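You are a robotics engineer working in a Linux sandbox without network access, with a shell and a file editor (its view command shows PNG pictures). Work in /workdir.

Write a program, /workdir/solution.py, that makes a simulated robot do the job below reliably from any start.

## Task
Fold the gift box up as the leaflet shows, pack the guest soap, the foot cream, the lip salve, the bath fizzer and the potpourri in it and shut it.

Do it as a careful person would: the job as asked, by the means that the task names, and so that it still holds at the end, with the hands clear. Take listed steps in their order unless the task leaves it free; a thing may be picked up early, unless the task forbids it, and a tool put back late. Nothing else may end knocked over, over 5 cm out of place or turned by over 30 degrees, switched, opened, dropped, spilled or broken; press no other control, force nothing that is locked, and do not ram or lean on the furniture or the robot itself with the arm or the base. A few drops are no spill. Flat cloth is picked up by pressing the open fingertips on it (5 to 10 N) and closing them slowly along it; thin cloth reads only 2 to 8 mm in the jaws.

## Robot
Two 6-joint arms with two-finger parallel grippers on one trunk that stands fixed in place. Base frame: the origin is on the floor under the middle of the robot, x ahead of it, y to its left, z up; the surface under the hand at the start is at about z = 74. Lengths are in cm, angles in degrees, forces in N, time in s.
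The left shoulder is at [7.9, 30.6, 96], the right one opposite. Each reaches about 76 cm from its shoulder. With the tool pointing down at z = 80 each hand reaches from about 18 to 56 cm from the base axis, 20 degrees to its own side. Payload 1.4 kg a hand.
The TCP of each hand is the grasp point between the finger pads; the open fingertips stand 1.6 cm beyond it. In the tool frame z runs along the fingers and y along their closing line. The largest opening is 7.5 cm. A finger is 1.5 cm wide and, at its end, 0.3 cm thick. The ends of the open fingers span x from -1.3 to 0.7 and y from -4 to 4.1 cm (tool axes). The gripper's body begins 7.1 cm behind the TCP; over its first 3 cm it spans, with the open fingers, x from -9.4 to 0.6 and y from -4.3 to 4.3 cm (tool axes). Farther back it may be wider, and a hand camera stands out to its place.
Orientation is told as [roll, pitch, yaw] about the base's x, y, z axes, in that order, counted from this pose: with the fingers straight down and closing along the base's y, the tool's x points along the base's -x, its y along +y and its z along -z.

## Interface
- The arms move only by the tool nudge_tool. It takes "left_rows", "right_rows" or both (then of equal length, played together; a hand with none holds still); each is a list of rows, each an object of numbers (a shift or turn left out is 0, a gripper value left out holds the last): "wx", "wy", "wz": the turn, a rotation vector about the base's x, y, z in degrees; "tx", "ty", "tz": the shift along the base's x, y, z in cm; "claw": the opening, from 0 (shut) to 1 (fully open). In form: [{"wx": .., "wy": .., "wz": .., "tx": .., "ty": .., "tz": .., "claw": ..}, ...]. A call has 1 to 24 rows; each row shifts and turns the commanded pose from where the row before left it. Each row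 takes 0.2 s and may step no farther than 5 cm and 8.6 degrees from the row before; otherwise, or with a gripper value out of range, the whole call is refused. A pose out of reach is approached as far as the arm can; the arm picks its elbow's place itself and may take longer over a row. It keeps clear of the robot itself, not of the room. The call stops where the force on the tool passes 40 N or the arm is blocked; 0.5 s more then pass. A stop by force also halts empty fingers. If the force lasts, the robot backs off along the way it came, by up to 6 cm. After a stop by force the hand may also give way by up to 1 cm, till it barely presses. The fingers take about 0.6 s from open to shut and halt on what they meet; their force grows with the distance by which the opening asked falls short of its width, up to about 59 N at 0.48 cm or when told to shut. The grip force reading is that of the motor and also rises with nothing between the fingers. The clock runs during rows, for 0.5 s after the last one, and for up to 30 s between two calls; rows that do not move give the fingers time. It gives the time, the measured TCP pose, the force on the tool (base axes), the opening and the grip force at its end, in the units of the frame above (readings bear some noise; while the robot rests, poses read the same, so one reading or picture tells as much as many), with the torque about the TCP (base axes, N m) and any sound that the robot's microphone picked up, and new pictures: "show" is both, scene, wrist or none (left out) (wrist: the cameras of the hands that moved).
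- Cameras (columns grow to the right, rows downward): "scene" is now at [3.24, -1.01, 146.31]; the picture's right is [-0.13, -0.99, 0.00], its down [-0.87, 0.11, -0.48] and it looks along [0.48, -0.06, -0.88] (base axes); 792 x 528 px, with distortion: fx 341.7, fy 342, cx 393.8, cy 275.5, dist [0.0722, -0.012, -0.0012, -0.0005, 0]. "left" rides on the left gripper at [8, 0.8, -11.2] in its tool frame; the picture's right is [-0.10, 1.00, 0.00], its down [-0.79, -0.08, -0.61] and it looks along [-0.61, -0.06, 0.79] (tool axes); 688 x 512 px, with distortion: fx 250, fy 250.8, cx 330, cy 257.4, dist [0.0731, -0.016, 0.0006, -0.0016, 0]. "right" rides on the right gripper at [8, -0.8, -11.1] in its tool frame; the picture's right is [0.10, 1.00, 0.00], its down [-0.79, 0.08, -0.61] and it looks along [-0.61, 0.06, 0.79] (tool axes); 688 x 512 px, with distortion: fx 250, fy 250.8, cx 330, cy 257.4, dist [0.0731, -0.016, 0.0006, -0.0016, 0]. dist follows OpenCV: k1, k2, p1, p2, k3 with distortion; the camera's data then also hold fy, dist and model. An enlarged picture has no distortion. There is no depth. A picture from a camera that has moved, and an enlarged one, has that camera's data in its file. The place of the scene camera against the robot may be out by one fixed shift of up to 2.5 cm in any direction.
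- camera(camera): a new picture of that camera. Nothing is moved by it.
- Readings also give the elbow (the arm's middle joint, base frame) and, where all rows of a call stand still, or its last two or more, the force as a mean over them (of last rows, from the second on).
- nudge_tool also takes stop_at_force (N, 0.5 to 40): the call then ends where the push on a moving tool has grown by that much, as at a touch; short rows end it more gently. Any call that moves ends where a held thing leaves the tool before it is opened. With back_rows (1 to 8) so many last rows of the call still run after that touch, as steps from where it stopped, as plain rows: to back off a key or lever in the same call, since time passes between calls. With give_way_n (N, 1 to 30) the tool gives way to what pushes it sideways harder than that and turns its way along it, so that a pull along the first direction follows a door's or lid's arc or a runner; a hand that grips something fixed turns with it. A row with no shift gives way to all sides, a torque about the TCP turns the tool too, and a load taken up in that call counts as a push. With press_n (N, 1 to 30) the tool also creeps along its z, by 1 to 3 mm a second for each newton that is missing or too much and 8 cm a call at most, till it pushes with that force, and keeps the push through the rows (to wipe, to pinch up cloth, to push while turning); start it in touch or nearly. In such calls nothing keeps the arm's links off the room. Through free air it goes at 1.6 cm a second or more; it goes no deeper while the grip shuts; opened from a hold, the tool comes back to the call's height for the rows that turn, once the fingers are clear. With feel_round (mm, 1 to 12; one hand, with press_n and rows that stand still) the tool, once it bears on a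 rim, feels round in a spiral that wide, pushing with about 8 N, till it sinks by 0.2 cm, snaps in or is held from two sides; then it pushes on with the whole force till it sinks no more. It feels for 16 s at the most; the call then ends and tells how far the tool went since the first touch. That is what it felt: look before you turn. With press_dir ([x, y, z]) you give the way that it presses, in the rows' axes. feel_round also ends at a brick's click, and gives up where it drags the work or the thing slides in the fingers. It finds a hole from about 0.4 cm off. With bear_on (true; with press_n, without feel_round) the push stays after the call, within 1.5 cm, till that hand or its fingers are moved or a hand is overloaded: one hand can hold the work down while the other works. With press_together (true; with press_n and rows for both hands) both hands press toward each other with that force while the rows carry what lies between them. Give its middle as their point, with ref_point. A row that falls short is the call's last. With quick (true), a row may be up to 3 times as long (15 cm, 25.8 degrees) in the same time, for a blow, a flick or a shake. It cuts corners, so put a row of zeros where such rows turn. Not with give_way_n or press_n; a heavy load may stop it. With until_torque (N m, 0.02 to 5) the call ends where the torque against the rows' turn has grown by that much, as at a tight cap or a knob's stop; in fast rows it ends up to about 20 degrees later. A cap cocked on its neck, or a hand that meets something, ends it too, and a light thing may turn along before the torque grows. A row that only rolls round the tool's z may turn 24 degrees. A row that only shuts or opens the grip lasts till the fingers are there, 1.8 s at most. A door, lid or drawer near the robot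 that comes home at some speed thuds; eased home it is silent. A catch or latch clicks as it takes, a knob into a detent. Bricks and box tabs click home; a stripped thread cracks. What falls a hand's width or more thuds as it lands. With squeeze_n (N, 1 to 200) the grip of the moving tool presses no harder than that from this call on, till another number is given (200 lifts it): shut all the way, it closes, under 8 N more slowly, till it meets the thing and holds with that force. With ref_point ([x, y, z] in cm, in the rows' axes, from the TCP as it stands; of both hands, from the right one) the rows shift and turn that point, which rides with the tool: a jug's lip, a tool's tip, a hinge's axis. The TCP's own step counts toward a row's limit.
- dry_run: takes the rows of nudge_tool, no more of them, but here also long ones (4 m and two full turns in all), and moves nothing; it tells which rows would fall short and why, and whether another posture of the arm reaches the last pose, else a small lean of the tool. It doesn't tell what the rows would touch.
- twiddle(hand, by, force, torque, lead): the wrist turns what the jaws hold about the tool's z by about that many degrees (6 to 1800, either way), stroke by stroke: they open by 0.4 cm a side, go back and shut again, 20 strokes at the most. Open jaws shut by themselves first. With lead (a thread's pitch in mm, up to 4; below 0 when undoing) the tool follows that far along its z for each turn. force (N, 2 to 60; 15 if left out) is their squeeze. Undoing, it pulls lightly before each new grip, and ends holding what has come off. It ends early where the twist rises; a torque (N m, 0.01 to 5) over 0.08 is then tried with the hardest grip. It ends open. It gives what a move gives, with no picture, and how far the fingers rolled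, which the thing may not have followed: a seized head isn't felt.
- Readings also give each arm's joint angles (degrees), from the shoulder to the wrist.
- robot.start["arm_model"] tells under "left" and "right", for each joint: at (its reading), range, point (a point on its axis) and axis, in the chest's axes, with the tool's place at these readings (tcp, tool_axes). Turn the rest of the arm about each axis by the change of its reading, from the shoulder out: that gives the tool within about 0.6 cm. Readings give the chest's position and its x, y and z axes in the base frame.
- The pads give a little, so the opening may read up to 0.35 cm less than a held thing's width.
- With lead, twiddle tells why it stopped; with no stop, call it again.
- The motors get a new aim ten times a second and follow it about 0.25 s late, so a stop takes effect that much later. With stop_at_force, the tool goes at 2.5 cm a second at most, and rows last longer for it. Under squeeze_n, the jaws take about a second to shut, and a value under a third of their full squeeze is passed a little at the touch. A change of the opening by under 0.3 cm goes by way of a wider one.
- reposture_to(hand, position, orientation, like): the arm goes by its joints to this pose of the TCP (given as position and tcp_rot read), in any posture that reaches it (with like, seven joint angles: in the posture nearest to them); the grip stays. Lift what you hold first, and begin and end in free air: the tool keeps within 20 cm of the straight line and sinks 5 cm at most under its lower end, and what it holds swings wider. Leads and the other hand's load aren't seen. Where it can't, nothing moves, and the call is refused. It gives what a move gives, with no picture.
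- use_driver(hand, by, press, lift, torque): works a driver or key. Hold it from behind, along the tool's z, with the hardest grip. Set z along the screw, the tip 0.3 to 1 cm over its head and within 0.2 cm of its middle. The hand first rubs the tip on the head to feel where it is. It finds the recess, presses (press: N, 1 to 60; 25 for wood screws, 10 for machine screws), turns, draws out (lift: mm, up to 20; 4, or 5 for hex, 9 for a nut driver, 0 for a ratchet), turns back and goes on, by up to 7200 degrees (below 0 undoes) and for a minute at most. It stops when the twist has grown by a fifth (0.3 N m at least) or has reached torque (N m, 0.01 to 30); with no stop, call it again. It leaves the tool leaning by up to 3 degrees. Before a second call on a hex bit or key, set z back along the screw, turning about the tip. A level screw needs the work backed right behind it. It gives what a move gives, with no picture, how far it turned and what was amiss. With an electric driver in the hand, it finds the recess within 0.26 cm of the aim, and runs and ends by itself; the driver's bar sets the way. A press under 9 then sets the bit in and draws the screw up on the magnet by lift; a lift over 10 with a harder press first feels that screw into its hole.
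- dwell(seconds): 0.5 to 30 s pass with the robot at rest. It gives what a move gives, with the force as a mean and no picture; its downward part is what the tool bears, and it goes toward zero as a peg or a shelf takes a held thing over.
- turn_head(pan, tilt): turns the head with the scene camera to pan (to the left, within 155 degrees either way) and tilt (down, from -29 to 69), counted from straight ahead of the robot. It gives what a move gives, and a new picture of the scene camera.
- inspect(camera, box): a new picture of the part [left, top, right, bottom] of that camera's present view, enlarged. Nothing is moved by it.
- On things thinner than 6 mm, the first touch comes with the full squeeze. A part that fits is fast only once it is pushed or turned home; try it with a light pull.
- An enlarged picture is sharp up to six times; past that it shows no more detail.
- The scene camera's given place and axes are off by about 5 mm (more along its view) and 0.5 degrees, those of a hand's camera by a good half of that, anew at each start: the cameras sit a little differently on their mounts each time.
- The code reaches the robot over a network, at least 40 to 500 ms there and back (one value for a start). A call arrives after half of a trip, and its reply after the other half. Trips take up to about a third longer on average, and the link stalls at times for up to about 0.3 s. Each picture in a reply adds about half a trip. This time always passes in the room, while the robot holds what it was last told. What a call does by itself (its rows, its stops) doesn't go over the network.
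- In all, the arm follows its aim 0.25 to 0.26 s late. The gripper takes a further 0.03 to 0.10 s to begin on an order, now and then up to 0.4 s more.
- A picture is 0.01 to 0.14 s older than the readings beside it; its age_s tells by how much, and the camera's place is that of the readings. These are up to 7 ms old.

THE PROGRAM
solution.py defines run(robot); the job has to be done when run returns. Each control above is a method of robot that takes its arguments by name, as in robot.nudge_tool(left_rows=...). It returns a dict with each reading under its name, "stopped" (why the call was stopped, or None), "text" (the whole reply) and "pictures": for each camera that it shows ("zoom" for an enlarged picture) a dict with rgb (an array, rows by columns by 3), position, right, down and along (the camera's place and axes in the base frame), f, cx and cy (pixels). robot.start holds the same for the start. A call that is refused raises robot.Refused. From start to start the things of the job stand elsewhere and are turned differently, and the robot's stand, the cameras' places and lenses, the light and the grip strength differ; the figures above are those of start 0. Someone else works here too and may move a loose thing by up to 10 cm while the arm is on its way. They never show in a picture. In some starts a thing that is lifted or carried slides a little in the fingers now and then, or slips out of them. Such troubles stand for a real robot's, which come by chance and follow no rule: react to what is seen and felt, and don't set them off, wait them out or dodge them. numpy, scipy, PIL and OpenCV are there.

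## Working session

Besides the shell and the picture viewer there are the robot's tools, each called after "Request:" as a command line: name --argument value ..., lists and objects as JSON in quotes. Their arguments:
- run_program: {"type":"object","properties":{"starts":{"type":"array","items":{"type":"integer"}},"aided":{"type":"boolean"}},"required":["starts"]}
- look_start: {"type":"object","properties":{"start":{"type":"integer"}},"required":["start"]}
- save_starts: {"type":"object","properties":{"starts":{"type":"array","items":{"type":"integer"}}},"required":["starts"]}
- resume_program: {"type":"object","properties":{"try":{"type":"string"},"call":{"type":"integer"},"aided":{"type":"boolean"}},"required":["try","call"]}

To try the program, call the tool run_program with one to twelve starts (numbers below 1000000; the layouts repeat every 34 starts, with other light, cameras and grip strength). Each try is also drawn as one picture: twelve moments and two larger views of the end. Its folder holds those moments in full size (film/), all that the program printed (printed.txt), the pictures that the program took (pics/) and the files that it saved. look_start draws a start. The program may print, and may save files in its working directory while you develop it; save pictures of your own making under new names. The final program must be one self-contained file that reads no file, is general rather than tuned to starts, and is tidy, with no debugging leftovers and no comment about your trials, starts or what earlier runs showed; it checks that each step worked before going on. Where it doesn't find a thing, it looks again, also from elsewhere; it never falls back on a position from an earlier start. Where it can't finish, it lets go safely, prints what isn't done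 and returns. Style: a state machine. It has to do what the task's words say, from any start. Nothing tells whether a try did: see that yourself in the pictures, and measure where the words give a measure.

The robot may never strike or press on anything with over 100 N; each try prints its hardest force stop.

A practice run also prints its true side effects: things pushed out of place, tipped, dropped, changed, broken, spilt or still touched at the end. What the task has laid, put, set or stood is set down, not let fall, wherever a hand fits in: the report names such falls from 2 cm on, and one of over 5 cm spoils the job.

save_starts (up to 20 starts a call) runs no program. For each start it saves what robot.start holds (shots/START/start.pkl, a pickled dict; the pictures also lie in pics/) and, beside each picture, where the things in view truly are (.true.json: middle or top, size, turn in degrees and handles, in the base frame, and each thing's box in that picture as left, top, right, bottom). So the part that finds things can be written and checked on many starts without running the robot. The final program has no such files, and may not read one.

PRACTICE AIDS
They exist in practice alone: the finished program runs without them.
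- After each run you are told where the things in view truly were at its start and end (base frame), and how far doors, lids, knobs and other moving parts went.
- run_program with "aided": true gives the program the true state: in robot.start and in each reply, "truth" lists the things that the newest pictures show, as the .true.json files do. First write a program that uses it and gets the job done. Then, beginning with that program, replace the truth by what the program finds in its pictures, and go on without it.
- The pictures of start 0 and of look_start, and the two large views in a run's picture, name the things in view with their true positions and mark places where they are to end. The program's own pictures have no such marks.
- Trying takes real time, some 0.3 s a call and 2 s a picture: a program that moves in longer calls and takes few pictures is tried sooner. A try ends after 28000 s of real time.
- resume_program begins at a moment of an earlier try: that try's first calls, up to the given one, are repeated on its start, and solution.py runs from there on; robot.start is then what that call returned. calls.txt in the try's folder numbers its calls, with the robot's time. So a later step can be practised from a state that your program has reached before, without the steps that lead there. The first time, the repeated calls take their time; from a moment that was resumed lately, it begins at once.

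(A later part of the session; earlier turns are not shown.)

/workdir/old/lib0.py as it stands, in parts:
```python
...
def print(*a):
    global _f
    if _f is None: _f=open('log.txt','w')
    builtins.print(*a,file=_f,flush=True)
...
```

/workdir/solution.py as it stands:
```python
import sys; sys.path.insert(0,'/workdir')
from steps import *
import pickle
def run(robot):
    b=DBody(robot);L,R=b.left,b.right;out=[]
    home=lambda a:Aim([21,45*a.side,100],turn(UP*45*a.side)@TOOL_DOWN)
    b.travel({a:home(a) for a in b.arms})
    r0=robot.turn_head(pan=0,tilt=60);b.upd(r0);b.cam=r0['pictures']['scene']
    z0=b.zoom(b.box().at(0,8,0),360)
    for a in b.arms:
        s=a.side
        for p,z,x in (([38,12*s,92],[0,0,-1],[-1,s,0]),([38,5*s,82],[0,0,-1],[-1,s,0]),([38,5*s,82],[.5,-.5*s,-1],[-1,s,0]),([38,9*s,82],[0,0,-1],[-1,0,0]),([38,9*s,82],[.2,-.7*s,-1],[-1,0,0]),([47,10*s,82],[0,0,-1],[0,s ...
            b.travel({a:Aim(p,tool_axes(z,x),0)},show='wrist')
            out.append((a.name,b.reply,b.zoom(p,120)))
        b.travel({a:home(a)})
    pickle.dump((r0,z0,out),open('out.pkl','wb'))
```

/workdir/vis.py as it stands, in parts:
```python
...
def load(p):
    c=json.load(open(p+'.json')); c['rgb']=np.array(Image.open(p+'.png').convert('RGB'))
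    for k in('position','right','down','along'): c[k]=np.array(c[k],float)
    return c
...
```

```bash
cd /workdir; cat old/steps.py
```

```text
from dbg import *
X,Y=np.eye(3)[:2]
class Fold:
    """hand poses in the plane across one hinge"""
    def __init__(s,b,arm,f,out,cam,along,lean=0):
        s.b,s.arm,s.f,s.out,s.cam,s.along,s.lean=b,arm,f,out,cam,along,lean
    def dir(s,a): return s.out*cosd(a)+UP*sind(a)
    def pose(s,p,tilt,w=None,F=None):
        u=s.dir(90-tilt)
        return s.f.aim(s.along+p+u*.9*abs(sind(s.lean)),-(u*cosd(s.lean)+s.cam*sind(s.lean)),s.cam,w,F)
    def outer(s,p,tilt,w,F=None,lean=None,yaw=0):
        lean=s.lean if lean is None else lean
        u=s.dir(90-tilt);c=s.cam*cosd(yaw)+s.dir(-tilt)*sind(yaw);n=s.dir(-tilt)*cosd(yaw)-s.cam*sind(yaw)
        x=c*cosd(lean)-u*sind(lean)
        return s.f.aim(s.along+p+.9*x-n*w/2,-(u*cosd(lean)+c*sind(lean)),x,w,F)
    def seen(s): return s.f.axes.T@(s.arm.seen_tip-s.f.centre)
    def st(s,t): s.b.st(t,[s.arm],s.f)
    def catch(s,reach,radius,H=4):
        b,arm,out=s.b,s.arm,s.out
        p=out*(reach+1.3);k=dict(lean=-5,yaw=10)
        b.travel({arm:s.outer(p+6*UP,7,7.5,**k)})
        b.move({arm:[s.outer(p+UP,7,7.5,**k)]})
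        b.move({arm:[s.outer(p,7,7.5,**k),s.outer(p,7,7.5,-3*UP,**k),s.outer(out*(reach-1),7,7.5,-2*UP-H*out,**k),STAY]},step=.4);s.st('touch')
        x=s.seen()@out+3.5
        pivot=out*(min(x,reach)-radius)+.15*UP
        def at(a,t,e,off,w,F,**k): return s.outer(pivot+s.dir(a)*(radius-off)-s.dir(90-t)*e,t,w,F,**k)
        F=-H*out+.5*UP;a=90/radius
        b.move({arm:[at(0,7,.15,1,7.5,F,**k),at(a,7,.15,1,7.5,F,**k),at(a,9,.15,1,7.5,F,yaw=10),at(2*a,12,.15,1,7.5,F)]},step=.6);s.st('rocked')
        return at
    def lift(s,reach,radius,slope,tilt,H=4):
        b,arm,out=s.b,s.arm,s.out;at=s.catch(reach,radius,H)
        b.move({arm:[at(20,14,.3,.5,7.5,-H*out+UP)]},step=.8);s.st('20')
        b.move({arm:[at(30,16,.5,0,6,-H*out+UP)]},step=.8);s.st('30')
        F=-2*s.dir(-tilt)
        b.move({arm:[at(slope,tilt,2.6,0,3.5,F)]},step=.8);s.st('up')
        b.move({arm:[at(slope,tilt,2.6,0,0,F),STAY,STAY]},step=.4,squeeze_n=200);s.st('grip')
        if arm.opening<.05: raise Trouble('missed')
    def held(s,hinge,a,rho=1.9): return s.pose(hinge+s.dir(a)*rho,90-a,0,0*UP)
def hold(b,arm,f,p,N=14,lean=20,F=0*UP):
    P=f.at(p);d=unit((P-arm.points[0])*[1,1,0])
    R=tool_axes(d*sind(lean)-UP*cosd(lean),-d)
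    b.travel({arm:Aim(P+8*UP,R,0)})
    b.move({arm:[Aim(P+1.3*UP)]})
    b.move({arm:[Aim(P+.4*UP),Aim(force=-N*UP+f.axes@F)]},step=.4)
def unhold(b,arm,h=8): b.move({arm:[Aim(force=0*UP),Aim(arm.tip+h*UP)]})
park=lambda a:Aim([28,36*a.side,94],TOOL_DOWN)
def ear(b,arm,f,sx,sy,side,flip,b0,top,rho,u=3.0,a0=-25):
    up=sx*X*cosd(side)+UP*sind(side);inn=-sx*X*sind(side)+UP*cosd(side)
    C=np.array([8.66*sx,8.82*sy,.15])
    def P(be,u,w=None,turn=None):
        d=lambda a:sy*Y*cosd(a)+inn*sind(a)
        return f.aim(C+up*u+d(be)*rho,-up,flip*d(be if turn is None else turn),w)
    b.travel({arm:P(a0,9,4.5,b0)})
    b.move({arm:[P(a0,u,4.5,b0),STAY,P(b0,u,0),STAY,STAY]},step=1.2);b.st('grip',[arm],f)
    b.move({arm:[P(e,u) for e in np.linspace(b0,top,12)[1:]]});b.hear(b.robot.dwell(seconds=3));b.st('top',[arm],f)
    b.move({arm:[P(e,u) for e in np.linspace(top,90,5)[1:]]+[Aim(width=2.5),STAY,P(90,9)]});b.st('rest',[arm],f)

def front(b,arm,f):
    n=Fold(b,arm,f,-Y,-X,.9*X,22);at=n.catch(19.85,10.7,5);out=-Y
    b.move({arm:[at(30,10,.3,.5,6,-4*out+UP),at(50,5,.3,0,4,-3*out+UP)]},step=.8);n.st('50')
    b.move({arm:[at(70,0,.3,0,3,-2.5*out),at(88,0,.5,0,3,-2.5*out)]},step=.8);n.st('88')
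    n.lean=0;n.along=0*X
    H=9.17*out+.15*UP
    T=H+5.09*UP
    def spot(al,r=3.8): return T-.68*out*max(0,min(1,(al-60)/30))+n.dir(90+al)*(r-.68*max(0,min(1,(al-60)/30)))+n.dir(al)*.15
    def first(al,F,w=4): return n.pose(spot(al)-out*w/2,0,w,-F*n.dir(al))
    b.move({arm:[first(15,3),first(30,5)]},step=.8);n.st('30')
    b.move({arm:[first(45,5.5),first(60,5.5)]},step=.8);n.st('60')
    b.move({arm:[first(75,6),first(90,8)]},step=.8);b.hear(b.robot.dwell(seconds=5));n.st('90');b.zoom(f.at(0,-5,2),200)
    b.move({arm:[first(60,2),first(30,0),first(0,0),n.pose(H+2.5*out+9*UP,0),n.pose(H+2.5*out+13*UP,0)]},step=1.2);n.st('rest')
    second(b,arm,f)
def second(b,arm,f):
    n=Fold(b,arm,f,-Y,-X,0*X,0);out=-Y;H=9.17*out+.15*UP
    def inner(o,z,t,w,F): return n.pose(H+o*out+z*UP+n.dir(-t)*w/2,t,w,F)
    b.move({arm:[inner(5.5,12,15,5,0*UP),inner(5,7,15,5,0*UP),inner(2.5,7,15,5,0*UP),inner(0,7.2,15,5,-1.5*out)]},step=1);n.st('a')
    b.move({arm:[inner(-3,6.4,15,5,-2*out-2*UP)]},step=.8);n.st('b')
    b.move({arm:[inner(-3.8,5.1,15,5,-6*UP)]},step=.6);n.st('c')
    b.move({arm:[inner(-3.7,3.8,10,4.2,-10*UP)]},step=.4);n.st('d');b.zoom(f.at(0,-5,2),200)
    b.move({arm:[inner(-3.1,2.6,5,3.4,-9*UP)]},step=.4);n.st('e')
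    b.move({arm:[inner(-2.2,1.9,0,2.4,-6*UP)]},step=.4);n.st('f')
    b.move({arm:[inner(-.35,1.5,0,0,-3*UP),STAY]},step=.4);n.st('g');b.hear(b.robot.dwell(seconds=3));n.st('g')
    b.move({arm:[Aim(width=4,force=0*UP),STAY,Aim(arm.tip+10*UP)]});n.st('h')

def push_over(b,arm,f,out,cam,along,rest=70,N=14,r=3.4,lean=15):
    n=Fold(b,arm,f,out,cam,along,lean);H=8.66*out+.15*UP
    def at(a,F): return n.pose(H+n.dir(a)*r+n.dir(a-90)*.15+.3*out,0,0,F*n.dir(a+90))
    b.travel({arm:n.pose(H+4*out+8*UP,0,0)})
    b.move({arm:[n.pose(H+4*out+r*UP,0),at(90,2),at(110,4),at(130,6)]},step=1);n.st('130')
    b.move({arm:[at(150,N),STAY]},step=1);b.hear(b.robot.dwell(seconds=8));n.st('150')
    b.move({arm:[at(150,4),at(120,2),at(90,0),n.pose(H+2*out+r*UP,0),n.pose(H+2*out+9*UP,0)]},step=1.5);n.st('rest')

def seat(b,arm,f):
    b.travel({arm:f.aim([0,-8.9,10],[0,.1,-1],-Y,7.5)})
    b.move({arm:[f.aim([0,-8.9,6.2])]});b.move({arm:[f.aim([0,-8.9,5.4]),f.aim(F=-13*UP),STAY]},step=.4);b.st('seat',[arm],f)
    b.move({arm:[f.aim(F=0*UP),f.aim([0,-8.9,10])]});b.st('seated',[arm],f)
def grip_front(b,arm,f,x=0,lean=25,N=8):
    z=[sind(lean),0,-cosd(lean)]
    b.travel({arm:f.aim([x,-8.85,9],z,-X,5)})
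    b.move({arm:[f.aim([x,-8.85,2.5]),Aim(width=0),STAY,STAY,f.aim(F=-N*UP)]});b.st('wall',[arm],f)
def raise_lid(b,L,R,f):
    n=Fold(b,L,f,Y,-X,2.9*X,18);scoop(n,R,35.75)
    def at(a,t,w,F): return n.outer(11*Y+.15*UP+n.dir(a)*24.6-n.dir(90-t)*2.2,t,w,F)
    b.move({L:[at(20,35,7.5,-2*Y),at(35,40,7.5,-2*Y),at(45,40,0,0*Y),STAY,STAY]},step=1.2);n.st('grip')
    n.along=2*X;n.lean=20
    def P(bw,ld,rho=2,w=None,F=None): return n.pose(np.array([0,9.17,.15])+5.08*yz(bw)+17*yz(ld)+rho*yz(min(ld,100)),90-min(ld,100),w,F)
    b.move({L:[P(55,70),P(75,90),P(90,112)]});b.hear(b.robot.dwell(seconds=6));n.st('up')
    b.move({L:[P(65,112,F=-6*yz(112)),P(42,108,F=-7*yz(108))]},step=.8);b.hear(b.robot.dwell(seconds=4));n.st('knee');b.move({L:[P(45,78,F=0*UP),Aim(width=5),STAY,P(45,78,7)]});n.st('rest')
def lid_now(b):
    b.zoom(b.box().at(0,13,5),40);b.st('lid now')
    return b.T['back wall']['now'],b.T['back wall']['now']+b.T['lid']['now']
def yz(a): return Y*cosd(a)+UP*sind(a)
def wing(b,arm,f,sx,b0,top,up=0):
    bw,ld=lid_now(b)
    def P(be,s=12.5,w=None,turn=None,up=0,rho=3):
        d=lambda a:sx*X*cosd(a)+yz(ld+up+90)*sind(a)
        return f.aim(np.array([8.2*sx,9.17,.15])+5.08*yz(bw+up)+s*yz(ld+up)+rho*d(be),-yz(ld+up),-d(be if turn is None else turn),w)
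    b.travel({arm:P(0,24,6,b0)})
    b.move({arm:[P(0,12.5,6,b0),STAY,P(b0,w=0),STAY,STAY]},step=1.5);b.st('grip',[arm],f)
    b.move({arm:[P(b0+(top-b0)*t,up=up*t) for t in np.linspace(0,1,12)[1:]]});b.hear(b.robot.dwell(seconds=7));b.st('top',[arm],f);b.zoom(f.at(0,15,12),300)
    b.move({arm:[P(88+(top-88)*t,up=up*t) for t in np.linspace(1,0,6)[1:]]+[Aim(width=1.5),STAY,P(88,24)]});b.st('rest',[arm],f)
def flap(b,arm,f):
    bw,ld=lid_now(b);n=Fold(b,arm,f,Y,-X,0*X,15)
    def P(down,fd,rho=1.8,w=None): return n.pose(np.array([0,9.17,.15])+5.08*yz(bw-down)+17.32*yz(ld-down)+rho*yz(fd),90-fd,w)
    b.travel({arm:P(0,ld,8,6)})
    b.move({arm:[P(0,ld),Aim(width=0),STAY,STAY]});n.st('grip')
    b.move({arm:[P(15*t,ld+85*t) for t in np.linspace(0,1,6)[1:]]});n.st('flap');b.zoom(f.at(0,15,12),300)
    b.move({arm:[P(0,ld+50),Aim(width=3),STAY,P(0,ld+50,8)]});n.st('rest')

def scoop(n,holder,reach,tilt=35,N=10,pitch=9,heel=9.3):
    b,arm,out,f=n.b,n.arm,n.out,n.f
    b.travel({arm:n.outer(out*(reach+1.5)+6*UP,tilt,7.5)})
    b.move({arm:[n.outer(out*(reach+1.5)+.8*UP,tilt,7.5)]})
    tip,R=holder.tip,holder.R;Q=turn(np.cross(f.axes@out,UP)*pitch);P=f.at(-heel*out)
    b.move({holder:[Aim(force=UP),Aim(P+Q@(tip-P)+UP,Q@R),STAY]},swing=4);n.st('pitched')
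    b.move({arm:[n.outer(out*(reach-2.5)+.8*UP,tilt,7.5)]},step=1);n.st('under')
    b.move({arm:[n.outer(out*(reach-2)+2*UP,tilt,7.5)],holder:[Aim(tip,R),Aim(force=-N*UP)]},step=1,swing=4);n.st('down')

def shut(b,L,R,f):
    m=Fold(b,L,f,Y,-X,0*X,12);n=Fold(b,R,f,-Y,-X,0*X,12)
    def back(y,z,t,F=0*UP,w=7.5): return m.pose(y*Y+z*UP-m.dir(-t)*w/2,t,w,F)
    def fore(y,z,t,F=0*UP): return n.pose(y*Y+z*UP,t,0,F)
    def st(t): b.st(t,[L,R],f)
    b.travel({R:fore(-13,8,45),L:back(25,6,55)});b.move({R:[fore(-11,3,45),fore(-9.6,3,45)],L:[back(22,3,55)]});st('ready')
    b.move({L:[back(19.4,2.7,55),back(16,3.6,55,-2*Y),back(13,3.9,55,-2.5*Y),back(9.6,3.7,55,-3*Y-UP)],R:[STAY,fore(-9.6,3,45,2*Y),STAY,fore(-9.6,3,45,3*Y)]},step=.8);st('bw up');b.zoom(f.at(0,3,8),240)
    b.move({L:[back(9.4,3.7,41,-3*Y-4*UP),STAY]},swing=3);b.hear(b.robot.dwell(seconds=3));st('low');b.zoom(f.at(0,3,8),240)
    b.move({R:[fore(-14,4,40),fore(-13,7,0)],L:[back(9.4,3.7,41,-1*Y-4*UP)]});st('horn');b.zoom(f.at(0,3,8),240)
    b.move({R:[fore(-11,7,0),fore(-9.5,6.2,0,4*Y-UP),fore(-6.3,5.7,10,6*Y-UP),STAY],L:[STAY,back(9.4,3.7,41,-4*Y-1*UP),back(9.4,3.7,41,-6*Y-1*UP)]},step=.5);st('in');b.zoom(f.at(0,3,8),240)
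    b.move({L:[back(9.4,3.7,18,-5*Y-10*UP),STAY]},swing=2);st('tuck');b.zoom(f.at(0,3,8),240)
    b.move({R:[fore(-10,6.5,10),fore(-10,11,10),fore(-6.5,11,20)],L:[back(9.4,3.7,18,-1*Y-8*UP)]});st('over')
    b.move({R:[fore(-6.5,5.4,20,-8*UP),STAY]},step=.6);b.hear(b.robot.dwell(seconds=5));st('pressed');b.zoom(f.at(0,3,8),240)
    b.move({L:[back(9.4,3.7,18),back(12,7,24),back(14,14,24)]});st('left off')
    b.move({R:[fore(-6.5,5.4,20),fore(-6.5,14,20)]});b.travel({a:park(a) for a in b.arms});b.zoom(f.at(0,0,3),160);b.st('end')
```

```bash
cd /workdir; cat old/dbg.py; echo ------; cat old/cal.py; echo ------; for r in 027 033 035 043 046; do echo "#### $r"; cat runs/${r}_start35/solution.py; done; cat t.py; cat last.sh mont.py
```

```text
# practice-only helpers
import os,builtins,numpy as np
from motion import *
np.set_printoptions(suppress=True,precision=2,linewidth=200)
START=int(os.getcwd().split('start')[-1].split('_')[0]) if 'start' in os.getcwd() else 0
_f=None
def log(*a):
    global _f
    if _f is None: _f=open('log.txt','w')
    builtins.print(*a,file=_f,flush=True)
AB={'left side':'Ls','right side':'Rs','left front ear':'Lfe','right front ear':'Rfe','left back ear':'Lbe','right back ear':'Rbe','front wall':'fw','wall top':'top','inner wall':'in','back wall':'bw','lid':'lid','left lid wing':'Lw','right lid wing':'Rw','lid flap':'flap'}
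class DBody(Body):
    def __init__(s,robot):
        super().__init__(robot);s.T={};s.n=0;s.upd(robot.start);s.cam=None
    def upd(s,r):
        s.now={t['name'].replace('gift box ',''):t for t in r.get('truth',[])}
        if 'lid' in s.now and 'gift box' in s.now and 'back wall' not in s.now:
            t=s.now['gift box'];p=turn(-UP*t['yaw'])@(np.array(s.now['lid']['pivot'])-t['centre']);s.now['back wall']={'now':np.degrees(np.arctan2(p[2],p[1]-9.17))}
        s.T.update(s.now)
    def hear(s,r):
        super().hear(r);s.upd(r);s.n+=1
        ex={k:v for k,v in r.items() if not k.startswith(('left_','right_','chest','head','left joints','right joints','stops so')) and k not in('text','time','truth','pictures') and v}
        if ex: log('  !!',s.n,ex)
    def st(s,tag='',arms=(),box=None):
        o=f'[{s.n}] {tag}'
        for a in arms:
            L=(lambda v:box.axes.T@v) if box else (lambda v:v)
            e=a.forward(a.q)
            o+=f' {a.name[0]}:{np.round(L(a.seen_tip-(box.centre if box else 0)),1)} e{np.round(L(a.seen_tip-a.tip),1)} r{np.round(L(turn_of(a.seen_R@a.R.T))).astype(int)} F{np.round(L(a.felt)).astype(int)} w{a.opening:.2f} g{s.reply[a.name+"_grasp_force"]:.0f}'
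            if np.linalg.norm(turn_of(e[1]@a.R.T))>1: o+=f' MISS{np.round(a.q).astype(int)}'
        if 'gift box' in s.now: b=s.now['gift box'];o+=f' box{b["centre"]}{b["yaw"]:.0f}'+(f' t{b["tilt"]}' if b['tilt'] else '')
        o+=' '+' '.join(f'{v}={s.now[k]["now"]:.0f}' for k,v in AB.items() if abs(s.now.get(k,{}).get('now',0))>0.9)
        log(' '.join(o.split()).replace('[ ','['))
    def zoom(s,P,w=200):
        if s.cam is None:
            s.cam=s.robot.start['pictures'].get('scene')
            if s.cam is None: s.cam=s.robot.camera(camera='scene')['pictures']['scene'];s.n+=1
        c=s.cam;d=np.array(P)-c['position'];u=c['f']*(d@c['right'])/(d@c['along'])+c['cx'];v=c['f']*(d@c['down'])/(d@c['along'])+c['cy']
        u=np.clip(u,w/2,792-w/2);v=np.clip(v,w/3,528-w/3)
        r=s.robot.inspect(camera='scene',box=[int(u-w/2),int(v-w/3),int(u+w/2),int(v+w/3)]);s.n+=1;s.upd(r)
        return r['pictures']['zoom']
    def tipzoom(s,arm,y,w=120):
        sg=arm.side;d=np.array([0.3,y,1.2])-[8,.8*sg,-11.15];r=np.array([-.1*sg,1,0]);dn=np.array([-.79,-.08*sg,-.61]);al=np.array([-.61,-.06*sg,.79])
        u=330+250*(d@r)/(d@al);v=257+250*(d@dn)/(d@al)
        r=s.robot.inspect(camera=arm.name,box=[int(u-w/2),int(v-w/3),int(u+w/2),int(v+w/3)]);s.n+=1
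    def box(s):
        t=s.T['gift box'];y=t['yaw']
        return Frame(np.array(t['centre'][:2]+[74.]),y)
class Frame:
    def __init__(s,c,yaw):
        s.centre=c;s.axes=turn(UP*yaw)
        if abs(yaw)>90: s.axes=s.axes@np.diag([-1.,1,1])
    def at(s,*p): return s.centre+s.axes@np.array(p if len(p)>1 else p[0],float)
    def aim(s,p=None,z=None,x=None,w=None,F=None,lever=(0,0,0)):
        return Aim(None if p is None else s.at(p),None if z is None else tool_axes(s.axes@np.array(z,float),s.axes@np.array(x,float)),w,None if F is None else s.axes@np.array(F,float),s.axes@np.array(lever,float))
------
import pickle,time,sys
from sight import *
np.set_printoptions(suppress=True,precision=2,linewidth=200)
st=pickle.load(open('/workdir/shots/1/start.pkl','rb'))
ARM={k:Arm(st,k) for k in('left','right')}
def views(n):
    r0,z0,out=pickle.load(open(f'runs/048_start{n}/out.pkl','rb'));T={t['name']:t for t in r0['truth']}
    b=T['gift box'];d=np.subtract(T['gift box lid flap']['centre'],b['centre']);yaw=np.degrees(np.arctan2(-d[0],d[1]))
    f=Frame(*b['centre'][:2],yaw,1);V={'left':[],'right':[]}
    for name,r,z in out:
        p=Picture(r['pictures'][name])
        R=Rotation.from_euler('xyz',r[name+'_tcp_rot'],degrees=True).as_matrix()@TOOL_DOWN;tip=r[name+'_position']+R@TIP
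        P,A=Shape({}).outline(f.local(p.eye));P,A=f.at(P),A@f.axes.T
        ok=p.sample(p.light,P)>np.percentile(p.light,60)*.45;P,A=P[ok],A[ok]
        def place(v,P): return (P-tip-v[:3])@turn(v[3:])+tip
        v,q=p.fit(place,np.zeros(6),P,A,[3,2,1,.5,.3])
        V[name].append((np.array(r[name+'_joint angles'])[JOINTS],v))
    return V
if __name__=='__main__':
  D={n:views(n) for n in (35,69,9,5)};pickle.dump(D,open('/tmp/D.pkl','wb'))
  for n,V in D.items():
    for name,vs in V.items():
        a=ARM[name]
        def res(x):
            o=[]
            for q,v in vs:
                t0,R0=a.forward(q)[:2];t,R=a.forward(q+x[:6])[:2]
                o.append(np.r_[t+R@x[6:9]-t0,turn_of(R@turn(x[9:12])@R0.T)]-v)
            return np.array(o)
        s=least_squares(lambda x:np.r_[(res(x)/[.12,.12,.12,.3,.3,.3]).ravel(),x/np.r_[[2]*6,[.3]*3,[.3]*3]],np.zeros(12))
        print(n,name[0],s.x[:6],s.x[6:9],s.x[9:],'rms',res(s.x).std(0))
        if n==35 and name=='left' or n==5 and name=='right': print(res(s.x))
------
#### 027
import sys; sys.path.insert(0,'/workdir')
from steps import *
def run(robot):
    b=DBody(robot);v=START//34;L,R=b.left,b.right
    b.travel({a:park(a) for a in b.arms})
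    try:
        f=b.box()
        hold(b,L,f,[11.5,5,.3],F=-2*X);b.st('hold',[L],f)
        n=Fold(b,R,f,-X,-Y,-1*Y,22);n.lift(13.8,22.5,35,25)
        b.zoom(f.at(0,5,5),300)
        b.move({L:[Aim(force=0*UP),Aim(L.tip+4*UP),Aim(L.tip+[-2,15,14])]})
        Hn=-8.66*X+.3*UP
        b.move({R:[n.held(Hn+3*UP,75),n.held(Hn,90)]});n.st('90')
        b.move({R:[n.held(Hn,115),n.held(Hn,136)]});n.st('136')
        b.move({R:[n.held(Hn-2*X,100),n.held(Hn-3*X,80)]});n.st('80')
        f=b.box()
        m=Fold(b,L,f,X,Y,6*Y,22);m.lift(13.8,22.5,42,16)
        b.zoom(f.at(0,5,5),300)
        b.move({R:[Aim(width=2),STAY,Aim(R.tip+8*UP)]});b.travel({R:park(R)})
        Hf=10*X+.3*UP
        b.move({L:[m.held(Hf+3*UP,80),m.held(Hf,95)]});m.st('95')
        b.move({L:[m.held(Hf,115),m.held(Hf,140)]});m.st('140')
        b.move({L:[m.held(Hf,100),m.held(Hf,78),Aim(width=2),STAY,Aim(L.tip+8*UP)]});m.st('rest')
        b.travel({L:park(L)});b.zoom(f.at(0,5,5),300);b.st('end')
    except Trouble as e: b.st('TROUBLE')
#### 033
import sys; sys.path.insert(0,'/workdir')
from steps import *
def run(robot):
    b=DBody(robot);v=START//34;L,R=b.left,b.right
    try:
        b.zoom([36,5,75],300)
        f=b.box()
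        hold(b,L,f,[2,6,.3],N=15,lean=40,F=-2*X)
        push_over(b,R,f,-X,-Y,-4*Y,N=15)
        unhold(b,L);b.travel({L:park(L)});b.zoom([36,5,75],300);f=b.box()
        hold(b,R,f,[-2,-6,.3],N=15,lean=40,F=2*X)
        push_over(b,L,f,X,Y,4*Y,N=16)
        b.move({R:[Aim(force=-14*UP)]})
        f=b.box()
        ear(b,L,f,1,1,89,1,0,155,3.7)
        f=b.box()
        ear(b,L,f,-1,1,89,-1,20,155,2.8)
        b.travel({L:park(L)});unhold(b,R);b.travel({R:park(R)})
        f=b.box()
        hold(b,L,f,[0,5,.3],N=15,lean=40)
        ear(b,R,f,1,-1,89,1,0,152,3.7)
        f=b.box()
        ear(b,R,f,-1,-1,89,-1,20,152,2.8)
        b.travel({R:park(R)});b.zoom([36,5,75],300);b.st('ears done')
        f=b.box()
        b.move({L:[Aim(force=-15*UP-2*Y)]})
        front(b,R,f)
        unhold(b,L,12);b.travel({a:park(a) for a in b.arms});b.zoom(f.at(0,0,2),200);b.st('end')
    except Trouble as e: b.st('TROUBLE')
#### 035
import sys; sys.path.insert(0,'/workdir')
from steps import *
def run(robot):
    b=DBody(robot);v=START//34;L,R=b.left,b.right
    try:
        b.zoom([36,5,75],300)
        f=b.box()
        seat(b,R,f);grip_front(b,R,f);f=b.box()
        raise_lid(b,L,f);b.zoom(f.at(0,15,12),300);f=b.box()
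        wing(b,L,f,1,0,152,25);f=b.box()
        wing(b,L,f,-1,40,155,0);f=b.box()
        flap(b,L,f)
        b.move({R:[Aim(width=4,force=0*UP),STAY,Aim(R.tip+8*UP)]})
        b.move({L:[Aim(L.tip+[-5,12,0])]})
        b.travel({a:park(a) for a in b.arms});b.zoom(f.at(0,8,8),300);b.st('end')
    except Trouble as e: b.st('TROUBLE')
#### 043
import sys; sys.path.insert(0,'/workdir')
from steps import *
def run(robot):
    b=DBody(robot);v=START//34;L,R=b.left,b.right
    try:
        b.zoom([36,5,75],300)
        f=b.box()
        grip_front(b,R,f,-2,30);f=b.box()
        raise_lid(b,L,R,f);b.zoom(f.at(0,15,12),300);f=b.box()
        wing(b,L,f,1,0,148,5);b.zoom(f.at(0,15,12),300);f=b.box()
        wing(b,L,f,-1,20,155,0);b.zoom(f.at(0,15,12),300);f=b.box()
        flap(b,L,f)
        b.move({R:[Aim(force=0*UP),Aim(width=4),STAY,Aim(R.tip+8*UP)]})
        b.move({L:[Aim(L.tip+[-5,12,0])]})
        b.travel({a:park(a) for a in b.arms});b.zoom(f.at(0,8,8),300);b.st('end')
    except Trouble as e: b.st('TROUBLE')
#### 046
import sys; sys.path.insert(0,'/workdir')
from steps import *
def run(robot):
    b=DBody(robot);v=START//34;L,R=b.left,b.right
    try:
        b.zoom([36,5,75],300)
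        shut(b,L,R,b.box())
    except Trouble as e: b.st('TROUBLE')
import pickle,time
from sight import *
np.set_printoptions(suppress=True,precision=1,linewidth=200)
ITEMS=[Item('potpourri',(5,4.5,2),(.04,.3),(.115,1),(0,0)),Item('bath fizzer',(4.8,4.8,2),(-1,-.08),(.02,1),(0,0)),Item('lip salve',(4.2,4.2,1.7),(.3,1),(-.2,.1),(0,0),top_only=True),Item('guest soap',(5.8,4,2),(-1,-.07),(-1,-.08),(0,0)),Item('foot cream',(7.8,3,2),(-.03,.16),(-1,-.29),(0,0))]
for n in range(10):
    o=pickle.load(open(f'runs/047_start{n}/out.pkl','rb'));T={t['name']:t for t in o['scene']['truth']}
    b=T['gift box'];yaw=b['yaw'];hand=1
    if abs(yaw)>90: yaw+=180;hand=-1
    f=Frame(*b['centre'][:2],yaw,hand);p=Picture(o['zoom'],np.eye(3),ZERO)
    P,A=Shape({}).outline(f.local(p.eye));v,q=p.misfit(f.at(P),A@f.axes.T,f.centre,(2,1,.5,.3))
    R=turn(v[3:]);p=Picture(o['scene']['pictures']['scene'],R,f.centre+v[:3]-R@f.centre)
    print(n,round(q,2),round(p.table_edge(),1),*[np.r_[(i.centre-T[i.name]['centre'])[:2],0 if i.round else (i.yaw-T[i.name]['yaw']+90)%180-90] if i.find(p) else None for i in ITEMS])
t=time.time();[Shape({'lid':30,'back':20}).outline(f.local(p.eye),['lid','flap','near wing','far wing']) for _ in range(100)];print(time.time()-t)
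for d in $(ls -d /workdir/runs/* | tail -${1:-1}); do echo "== $d"; cut -c1-${3:-200} $d/log.txt 2>/dev/null | tail -n ${2:-40}; tail -n 6 $d/printed.txt; done
import sys,glob,numpy as np,cv2
from PIL import Image
# mont.py run pattern cols width
run=sorted(glob.glob(f'runs/{sys.argv[1]}*'))[-1]
fs=sorted(f for p in sys.argv[2].split(',') for f in glob.glob(f'{run}/{p}'))
cols=int(sys.argv[3]) if len(sys.argv)>3 else 3;w=int(sys.argv[4]) if len(sys.argv)>4 else 520
if len(sys.argv)>5: a,b=sys.argv[5].split(':');fs=fs[int(a) if a else None:int(b) if b else None]
h=w*2//3;ims=[]
for f in fs:
    im=Image.open(f).convert('RGB');k=min(w/im.width,h/im.height);im=np.array(im.resize((int(im.width*k),int(im.height*k)),Image.LANCZOS))
    o=np.zeros((h,w,3),'u1');o[:im.shape[0],:im.shape[1]]=im
    cv2.putText(o,f.split('/')[-1][:-4],(3,14),0,.5,(0,0,255),2);ims.append(o)
while len(ims)%cols: ims.append(0*ims[0])
Image.fromarray(np.vstack([np.hstack(ims[i:i+cols]) for i in range(0,len(ims),cols)])).save('pics/m.png');print(run,len(fs))
```

```bash
cd /workdir; ls runs | tail -20; ls runs/046_start35; cat runs/046_start35/printed.txt | tail -20; nproc; free -g
```

```text
041_start35
042_start35
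043_start35
044_start35
045_start35
046_start35
047_start0
047_start1
047_start2
047_start3
047_start4
047_start5
047_start6
047_start7
047_start8
047_start9
048_start35
048_start5
048_start69
048_start9
calls.txt
film
film.png
log.txt
pics
printed.txt
solution.py
2
               total        used        free      shared  buff/cache   available
Mem:               3           0           3           0           0           3
Swap:              0           0           0
```

View /workdir/start0/pics/000_scene.png

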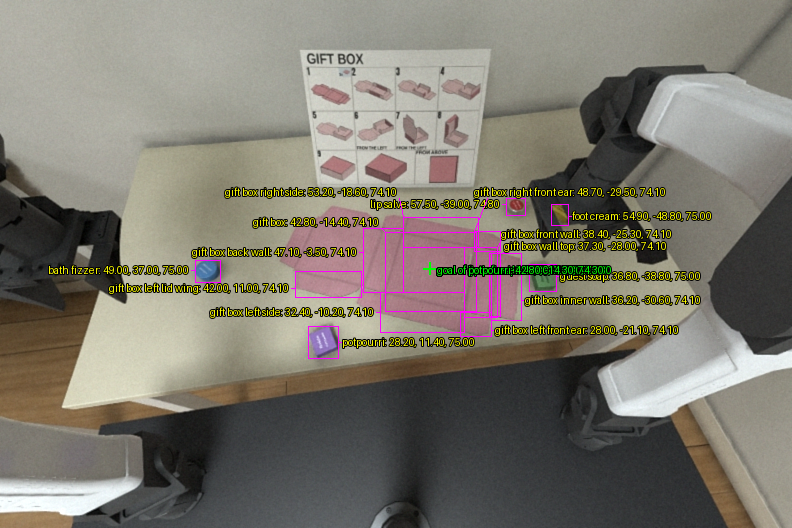

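```bash
cd /workdir; ls pics | head -30; ls runs/001*/pics | head; python3 - <<'E'
import json,glob,numpy as np
for n in range(20):
    T={}
    for f in glob.glob(f'shots/{n}/pics/*.true.json'):
        d=json.load(open(f))
        d=d if isinstance(d,list) else d.get('things',d)
        for t in d: T[t['name']]=t
    b=T.get('gift box')
    print(n,b['centre'][:2],b['yaw'],*[(k[:4]+str(np.round(T[k]['centre'][:2]).astype(int).tolist())+str(int(T[k]['yaw']))) if k in T else k[:4]+'?' for k in('potpourri','bath fizzer','lip salve','guest soap','foot cream')])
E
```

```text
m.png
m0.png
m1.png
rect.png
000_left.json
000_left.png
000_right.json
000_right.png
000_scene.json
000_scene.png
001_zoom.json
001_zoom.png
002_zoom.json
002_zoom.png
0 [42.8, -14.4] -22.0 potp[28, 11]17 bath[49, 37]44 lip [58, -39]-171 gues[37, -39]-4 foot[55, -49]-142
1 [37.3, 1.4] 5.0 potp[59, 37]101 bath[41, 46]-169 lip [44, -42]8 gues[28, -29]35 foot[46, -27]-51
2 [45.3, -1.1] 28.0 potp[55, 34]-62 bath[38, 39]-123 lip [58, -28]119 gues[56, -38]-134 foot[35, -32]-4
3 [43.6, -15.7] -17.0 potp[53, 29]90 bath[41, 26]86 lip [74, -30]-96 gues[36, -46]-35 foot[49, -48]84
4 [50.1, -7.8] -24.0 potp[37, 20]87 bath[34, 13]168 lip [43, -35]161 gues[41, -42]-79 foot[52, -37]77
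5 [35.4, 1.1] -1.0 potp[45, 44]-86 bath[54, 31]106 lip [50, -26]77 gues[34, -32]-98 foot[51, -44]-55
6 [50.7, -0.3] 16.0 potp[41, 42]59 bath[56, 44]-50 lip [43, -41]164 gues[69, -25]-111 foot[37, -19]-83
7 [36.7, 12.2] -160.0 potp[52, 36]-179 bath[38, 38]51 lip [61, -30]6 gues[29, -30]86 foot[38, -40]28
8 [36.1, -15.5] 2.0 potp[38, 30]-145 bath[54, 27]59 lip [67, -35]-157 gues[32, -47]-132 foot[48, -42]-42
9 [42.5, -7.5] -1.0 potp[57, 29]-102 bath[33, 36]-148 lip [37, -38]-151 gues[50, -32]91 foot[29, -30]-88
10 [46.1, -20.1] 5.0 potp[43, 23]120 bath[36, 33]-43 lip [42, -50]36 gues[30, -52]-151 foot[68, -37]-134
11 [43.1, -12.8] 44.0 potp[59, 38]-12 bath[47, 15]-73 lip [40, -37]-17 gues[30, -38]104 foot[61, -40]150
12 [44.3, 6.7] -29.0 potp[61, 53]-43 bath[52, 47]92 lip [33, -24]43 gues[34, -16]134 foot[48, -30]-98
13 [45.1, -10.2] -25.0 potp[40, 24]-85 bath[48, 32]169 lip [41, -46]-140 gues[56, -34]129 foot[36, -36]158
14 [46.8, -8.5] 23.0 potp[66, 39]174 bath[46, 41]60 lip [68, -7]39 gues[65, -44]57 foot[50, -44]113
15 [50.9, -7.2] 8.0 potp[52, 41]67 bath[44, 41]-27 lip [67, -33]-13 gues[40, -30]19 foot[44, -41]157
16 [45.0, 3.0] 34.0 potp[62, 38]81 bath[42, 44]-102 lip [61, -30]83 gues[62, -19]14 foot[61, -44]-77
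17 [40.6, -6.1] 21.0 potp[49, 38]25 bath[41, 51]120 lip [64, -23]-176 gues[56, -32]-103 foot[46, -32]-32
18 [39.6, -1.7] -13.0 potp[27, 33]-2 bath[33, 51]-109 lip [33, -42]-133 gues[46, -39]-6 foot[33, -30]123
19 [47.6, -13.7] 3.0 potp[54, 27]135 bath[44, 44]11 lip [66, -27]59 gues[63, -44]123 foot[36, -41]119
```

View /workdir/runs/001_start0/pics/001_zoom.png

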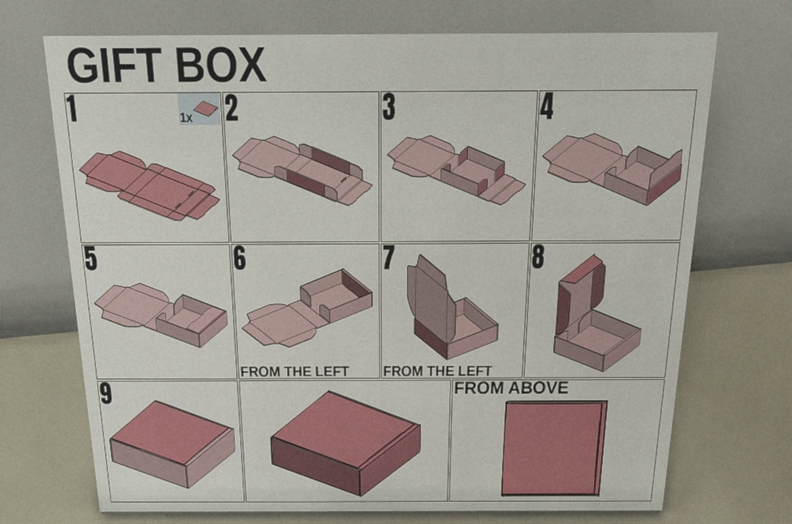

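```bash
cd /workdir; cat old/motion.py | sed -n 40,175p; cat runs/027_start35/log.txt | cut -c1-200
```

```text
    return np.column_stack([x, np.cross(z, x), z])


class Trouble(Exception):
    """A step did not go as planned."""


class Arm:
    """Kinematics of one arm, the pose wanted of its fingertips and the command that yields it."""

    def __init__(self, start, name):
        model = start['arm_model'][name]
        chest = np.array(start['chest position'])
        self.name = name
        self.side = 1 if name == 'left' else -1
        self.q_model = np.array(model['at'])[JOINTS]
        self.low, self.high = np.array(model['range'], float)[JOINTS].T
        self.low[2] = 15
        self.points = np.array(model['point'])[JOINTS] + chest
        self.axes = np.array([unit(a) for a in np.array(model['axis'])[JOINTS]])
        self.cross = [np.cross(np.eye(3), a) for a in self.axes]
        self.model_R = Rotation.from_matrix(np.array(model['tool_axes']).T).as_matrix()
        self.model_tip = np.array(model['tcp']) + chest + self.model_R @ TIP
        self.read(start)
        self.width = min(OPEN, self.opening)
        self.restart()

    def read(self, reply):
        self.seen_R = Rotation.from_euler('xyz', reply[self.name + '_tcp_rot'], degrees=True).as_matrix() @ TOOL_DOWN
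        self.seen_tip = np.array(reply[self.name + '_position']) + self.seen_R @ TIP
        self.seen_q = np.array(reply[self.name + '_joint angles'])[JOINTS]
        self.felt = np.array(reply[self.name + '_force'])
        self.opening = reply[self.name + '_grip_width']

    def restart(self):
        """Take the measured pose as both the wanted and the commanded one."""
        self.q, self.tip, self.R = self.seen_q, self.seen_tip, self.seen_R
        self.command = self.tip - self.R @ TIP, self.R
        self.load = np.zeros(6)
        self.heading = np.zeros(6)

    def forward(self, q):
        """Fingertip, tool axes, and each joint's axis and place."""
        R, shift, axes, points = np.eye(3), np.zeros(3), [], []
        for axis, point, K, angle in zip(self.axes, self.points, self.cross, np.radians(q - self.q_model)):
            axes.append(R @ axis)
            points.append(R @ point + shift)
            R = R @ (np.eye(3) + np.sin(angle) * K + (1 - np.cos(angle)) * K @ K)
            shift = points[-1] - R @ point
        return R @ self.model_tip + shift, R @ self.model_R, np.array(axes), np.array(points)

    def inverse(self, tip, R, q, margin=2.):
        """Joint angles for a pose, and what is missed in cm and degrees. The place counts for more than the turn."""
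        low, high = self.low + margin, self.high - margin
        q = np.clip(q, low, high)
        for _ in range(50):
            at, axes_now, axes, points = self.forward(q)
            error = np.r_[tip - at, 3 * np.radians(turn_of(R @ axes_now.T))]
            J = np.vstack([np.cross(axes, at - points).T, 3 * axes.T])
            for _ in range(2):
                step = np.degrees(np.linalg.solve(J.T @ J + .3 * np.eye(6), J.T @ error))
                J[:, ((q <= low) & (step < 0)) | ((q >= high) & (step > 0))] = 0
            if abs(step).max() < .02:
                break
            q = np.clip(q + step * min(1, 12 / abs(step).max()), low, high)
        return q, np.linalg.norm(error[:3]), np.degrees(np.linalg.norm(error[3:]) / 3)

    def posture(self, tip, R, margin=2.):
        """Like inverse, but from neutral postures instead of the present one."""
        bearing = np.degrees(np.arctan2(*(tip - self.points[0])[1::-1]))
        tries = [self.inverse(tip, R, np.array([bearing, 30, 85, 50, 90, roll]), margin) for roll in (-60, 60)]
        return min(tries, key=lambda found: found[1] + found[2] / 10)

    def row(self, q, width, load):
        """The row that brings the soft joints to q while the fingertips exert this force (N) and moment (N cm)."""
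        self.heading = np.clip(self.heading + (q - self.q) / .3, -1, 1)
        self.q = q
        tip, _, axes, points = self.forward(q)
        spring = np.degrees((np.cross(axes, tip - points) @ load[:3] + axes @ load[3:]) / 100 / JOINT_STIFFNESS)
        aim = np.clip(q + spring + JOINT_LAG * self.heading - JOINT_SAG, self.low + .7, self.high - .7)
        tip, R = self.forward(aim)[:2]
        shift, spin = tip - R @ TIP - self.command[0], turn_of(R @ self.command[1].T)
        share = 1 / max(1, np.linalg.norm(shift) / 4.9, np.linalg.norm(spin) / 8.5)
        self.command = self.command[0] + share * shift, turn(share * spin) @ self.command[1]
        values = [*share * shift, *share * spin, np.clip(width / OPEN, 0, 1)]
        return dict(zip(('tx', 'ty', 'tz', 'wx', 'wy', 'wz', 'claw'), map(float, values)))


class Aim:
    """A way point of one hand. What is left out stays as it is."""

    def __init__(self, tip=None, R=None, width=None, force=None, lever=(0, 0, 0)):
        self.values = tip, R, width, None if force is None else np.r_[force, np.cross(lever, force)]

    def resolve(self, arm):
        now = arm.tip, arm.R, arm.width, arm.load
        return [old if new is None else np.array(new, float) for new, old in zip(self.values, now)]


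STAY = Aim()
NO_FORCE = np.zeros(3)


class Body:
    """Moves the two arms."""

    def __init__(self, robot):
        self.robot = robot
        self.left, self.right = self.arms = [Arm(robot.start, name) for name in ('left', 'right')]
        self.reply = robot.start

    def move(self, paths, step=2., swing=7., **options):
        """Straight lines through the way points {arm: [Aim, ...]}, at most step cm and swing degrees a row."""
        rows = {arm: [] for arm in paths}
        for i in range(max(map(len, paths.values()))):
            goals = {arm: (path[i] if i < len(path) else STAY).resolve(arm) for arm, path in paths.items()}
            count = max(max(np.linalg.norm(tip - arm.tip) / step, np.linalg.norm(turn_of(R @ arm.R.T)) / swing,
                            np.linalg.norm((load - arm.load)[:3]) / 4) for arm, (tip, R, _, load) in goals.items())
            count = max(1, int(np.ceil(count - 1e-6)))
            for arm, (tip, R, width, load) in goals.items():
                spin = turn_of(R @ arm.R.T)
                for t in np.arange(1, count + 1) / count:
                    q, arm.missed_cm, arm.missed_deg = arm.inverse(arm.tip + (tip - arm.tip) * t, turn(spin * t) @ arm.R, arm.q)
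                    rows[arm].append(arm.row(q, arm.width + (width - arm.width) * t, arm.load + (load - arm.load) * t))
                arm.tip, arm.R, arm.width, arm.load = tip, R, width, load
        self.send(rows, options)

    def travel(self, aims, **options):
        """Through free air by the joints, to {arm: Aim}."""
        goals = {arm: aim.resolve(arm) for arm, aim in aims.items()}
        ends = {arm: arm.posture(*goal[:2])[0] for arm, goal in goals.items()}
        count = 2
        for arm, end in ends.items():
            poses = [arm.forward(q)[:2] for q in np.linspace(arm.q, end, 9)]
            for (a, A), (b, B) in zip(poses, poses[1:]):
                count = max(count, 8 * np.linalg.norm(b - a) / 3.8, 8 * np.linalg.norm(turn_of(B @ A.T)) / 7.5)
[4] hold l:[11. 4.9 0.6] e[-0.5 -0.1 -0.1] r[0 1 0] F[0 0 16] w0.00 g36 box[37.3, 1.4, 74.1]5
[7] touch r:[-10.1 -3.1 0.5] e[-0.8 -0.6 -0. ] r[-2 2 1] F[-6 0 0] w7.50 g0 box[37.5, 1.3, 74.2]6
[8] rocked r:[-9.5 -2.8 2.8] e[-0.9 -1. -0.7] r[-2 2 0] F[-5 -2 -4] w7.50 g0 box[37.7, 1.1, 74.8]7 t4 Rs=4 bw=2
[9] 20 r:[-8.7 -2.8 7.4] e[-0.7 -1. -0.6] r[-2 1 0] F[-8 -5 -3] w7.50 g0 box[38.0, 1.2, 76.4]7 t15 Ls=4 Rs=15 bw=4 Rw=1
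[10] 30 r:[-7.9 -2.9 11. ] e[-0.4 -1. -0.5] r[-2 1 0] F[-4 -3 -2] w6.08 g2 box[38.6, 1.1, 77.8]8 t25 Ls=5 Rs=25 bw=8 Rw=2
[11] up r:[-9.1 -2.9 10.1] e[-2.4 -1.1 -1. ] r[-3 6 1] F[-2 2 3] w3.60 g2 box[38.7, 1.0, 77.6]8 t24 Ls=6 Rs=24 bw=6 Rw=3
[12] grip r:[-9. -3. 10.] e[-0.7 -1.2 -0.4] r[-3 2 0] F[-1 0 1] w0.25 g22 box[38.6, 0.9, 76.7]9 t17 Ls=47 Rs=17 bw=4 Rw=2
[15] 90 r:[-6.9 -0.8 5. ] e[1.8 0.2 2.5] r[0 -5 0] F[-4 -5 13] w0.20 g52 box[39.9, 2.5, 74.1]5 Ls=83 Rbe=4 fw=1 Rw=1
[16] 136 r:[-6.5 -0.5 3.3] e[0.5 0.5 1.5] r[1 -1 -1] F[-14 -8 7] w0.17 g51 box[36.5, 2.5, 74.1]3 Ls=136 Rs=9 Lfe=-1 Rw=1
[17] 80 r:[-11.5 -0.2 5.1] e[0.5 0.8 2.6] r[2 -1 -2] F[-3 -1 19] w0.17 g52 box[35.7, 2.3, 74.2]2 Ls=80 Lfe=-1 Lbe=-1 Rbe=1 Rw=1
[20] touch l:[9.5 7.2 0.5] e[0.2 -0.4 0. ] r[-1 -1 0] F[5 -1 0] w7.50 g0 box[35.7, 2.4, 74.1]3 Ls=79 Rs=9 Lfe=-1 Lbe=-1 Rw=1
[21] rocked l:[8.7 6.9 3.4] e[0.7 0.1 -0. ] r[0 -1 0] F[2 2 -2] w7.50 g0 box[35.5, 2.7, 75.1]4 t6 Ls=86 Rs=11 Lfe=-1 Lbe=-1 fw=1 bw=2 Rw=1
[22] 20 l:[7.5 6.9 8.2] e[0.1 0.1 0.3] r[0 0 0] F[-1 3 -2] w7.50 g0 box[35.1, 2.7, 76.9]4 t18 Ls=98 Rs=12 Lfe=-2 Lbe=-3 fw=2 bw=4 Rw=1
[23] 30 l:[6.2 6.8 11.9] e[-0.7 -0. 0.5] r[0 2 0] F[0 1 -2] w6.05 g2 box[34.4, 2.7, 78.3]4 t29 Ls=108 Rs=16 Lfe=-2 Lbe=-4 fw=2 bw=4 Rw=1
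[24] up l:[5.8 6.7 13. ] e[1. -0.2 0.1] r[-1 -1 0] F[11 -1 0] w3.48 g2 box[34.0, 2.7, 79.1]4 t35 Ls=114 Rs=18 Lfe=-3 Lbe=-5 fw=2 bw=4 Rw=1
[25] grip l:[6.5 6.8 13. ] e[0.1 -0.1 0.6] r[0 0 1] F[-4 4 1] w0.78 g6 box[34.0, 2.8, 79.2]4 t36 Ls=114 Rs=24 Lfe=-3 Lbe=-5 fw=2 bw=4 Rw=1
[29] 95 l:[8.8 6.3 3.5] e[-1. 0.3 1. ] r[0 3 1] F[5 -3 5] w0.90 g12 box[34.6, 2.7, 74.2]1 Ls=69 Rs=72 Rfe=1 Lbe=-2 fw=1 Rw=1
[30] 140 l:[9.3 5.2 3.3] e[1.1 -0.8 1.6] r[-3 -3 0] F[0 0 8] w0.28 g22 box[39.2, 1.8, 74.2]0 Ls=69 Rs=139 Rfe=-3 Lbe=-1 Rbe=-3 Rw=1
[31] rest l:[8.1 6.3 9.3] e[-0.2 0.3 -0.4] r[1 1 0] F[5 -1 -1] w2.05 g0 box[35.8, 2.3, 74.2]2 Ls=69 Rs=72 Lbe=-1 Rw=1
[33] end box[35.8, 2.3, 74.2]2 Lfe=-1 Lbe=-1 Lw=1 Rw=1
```

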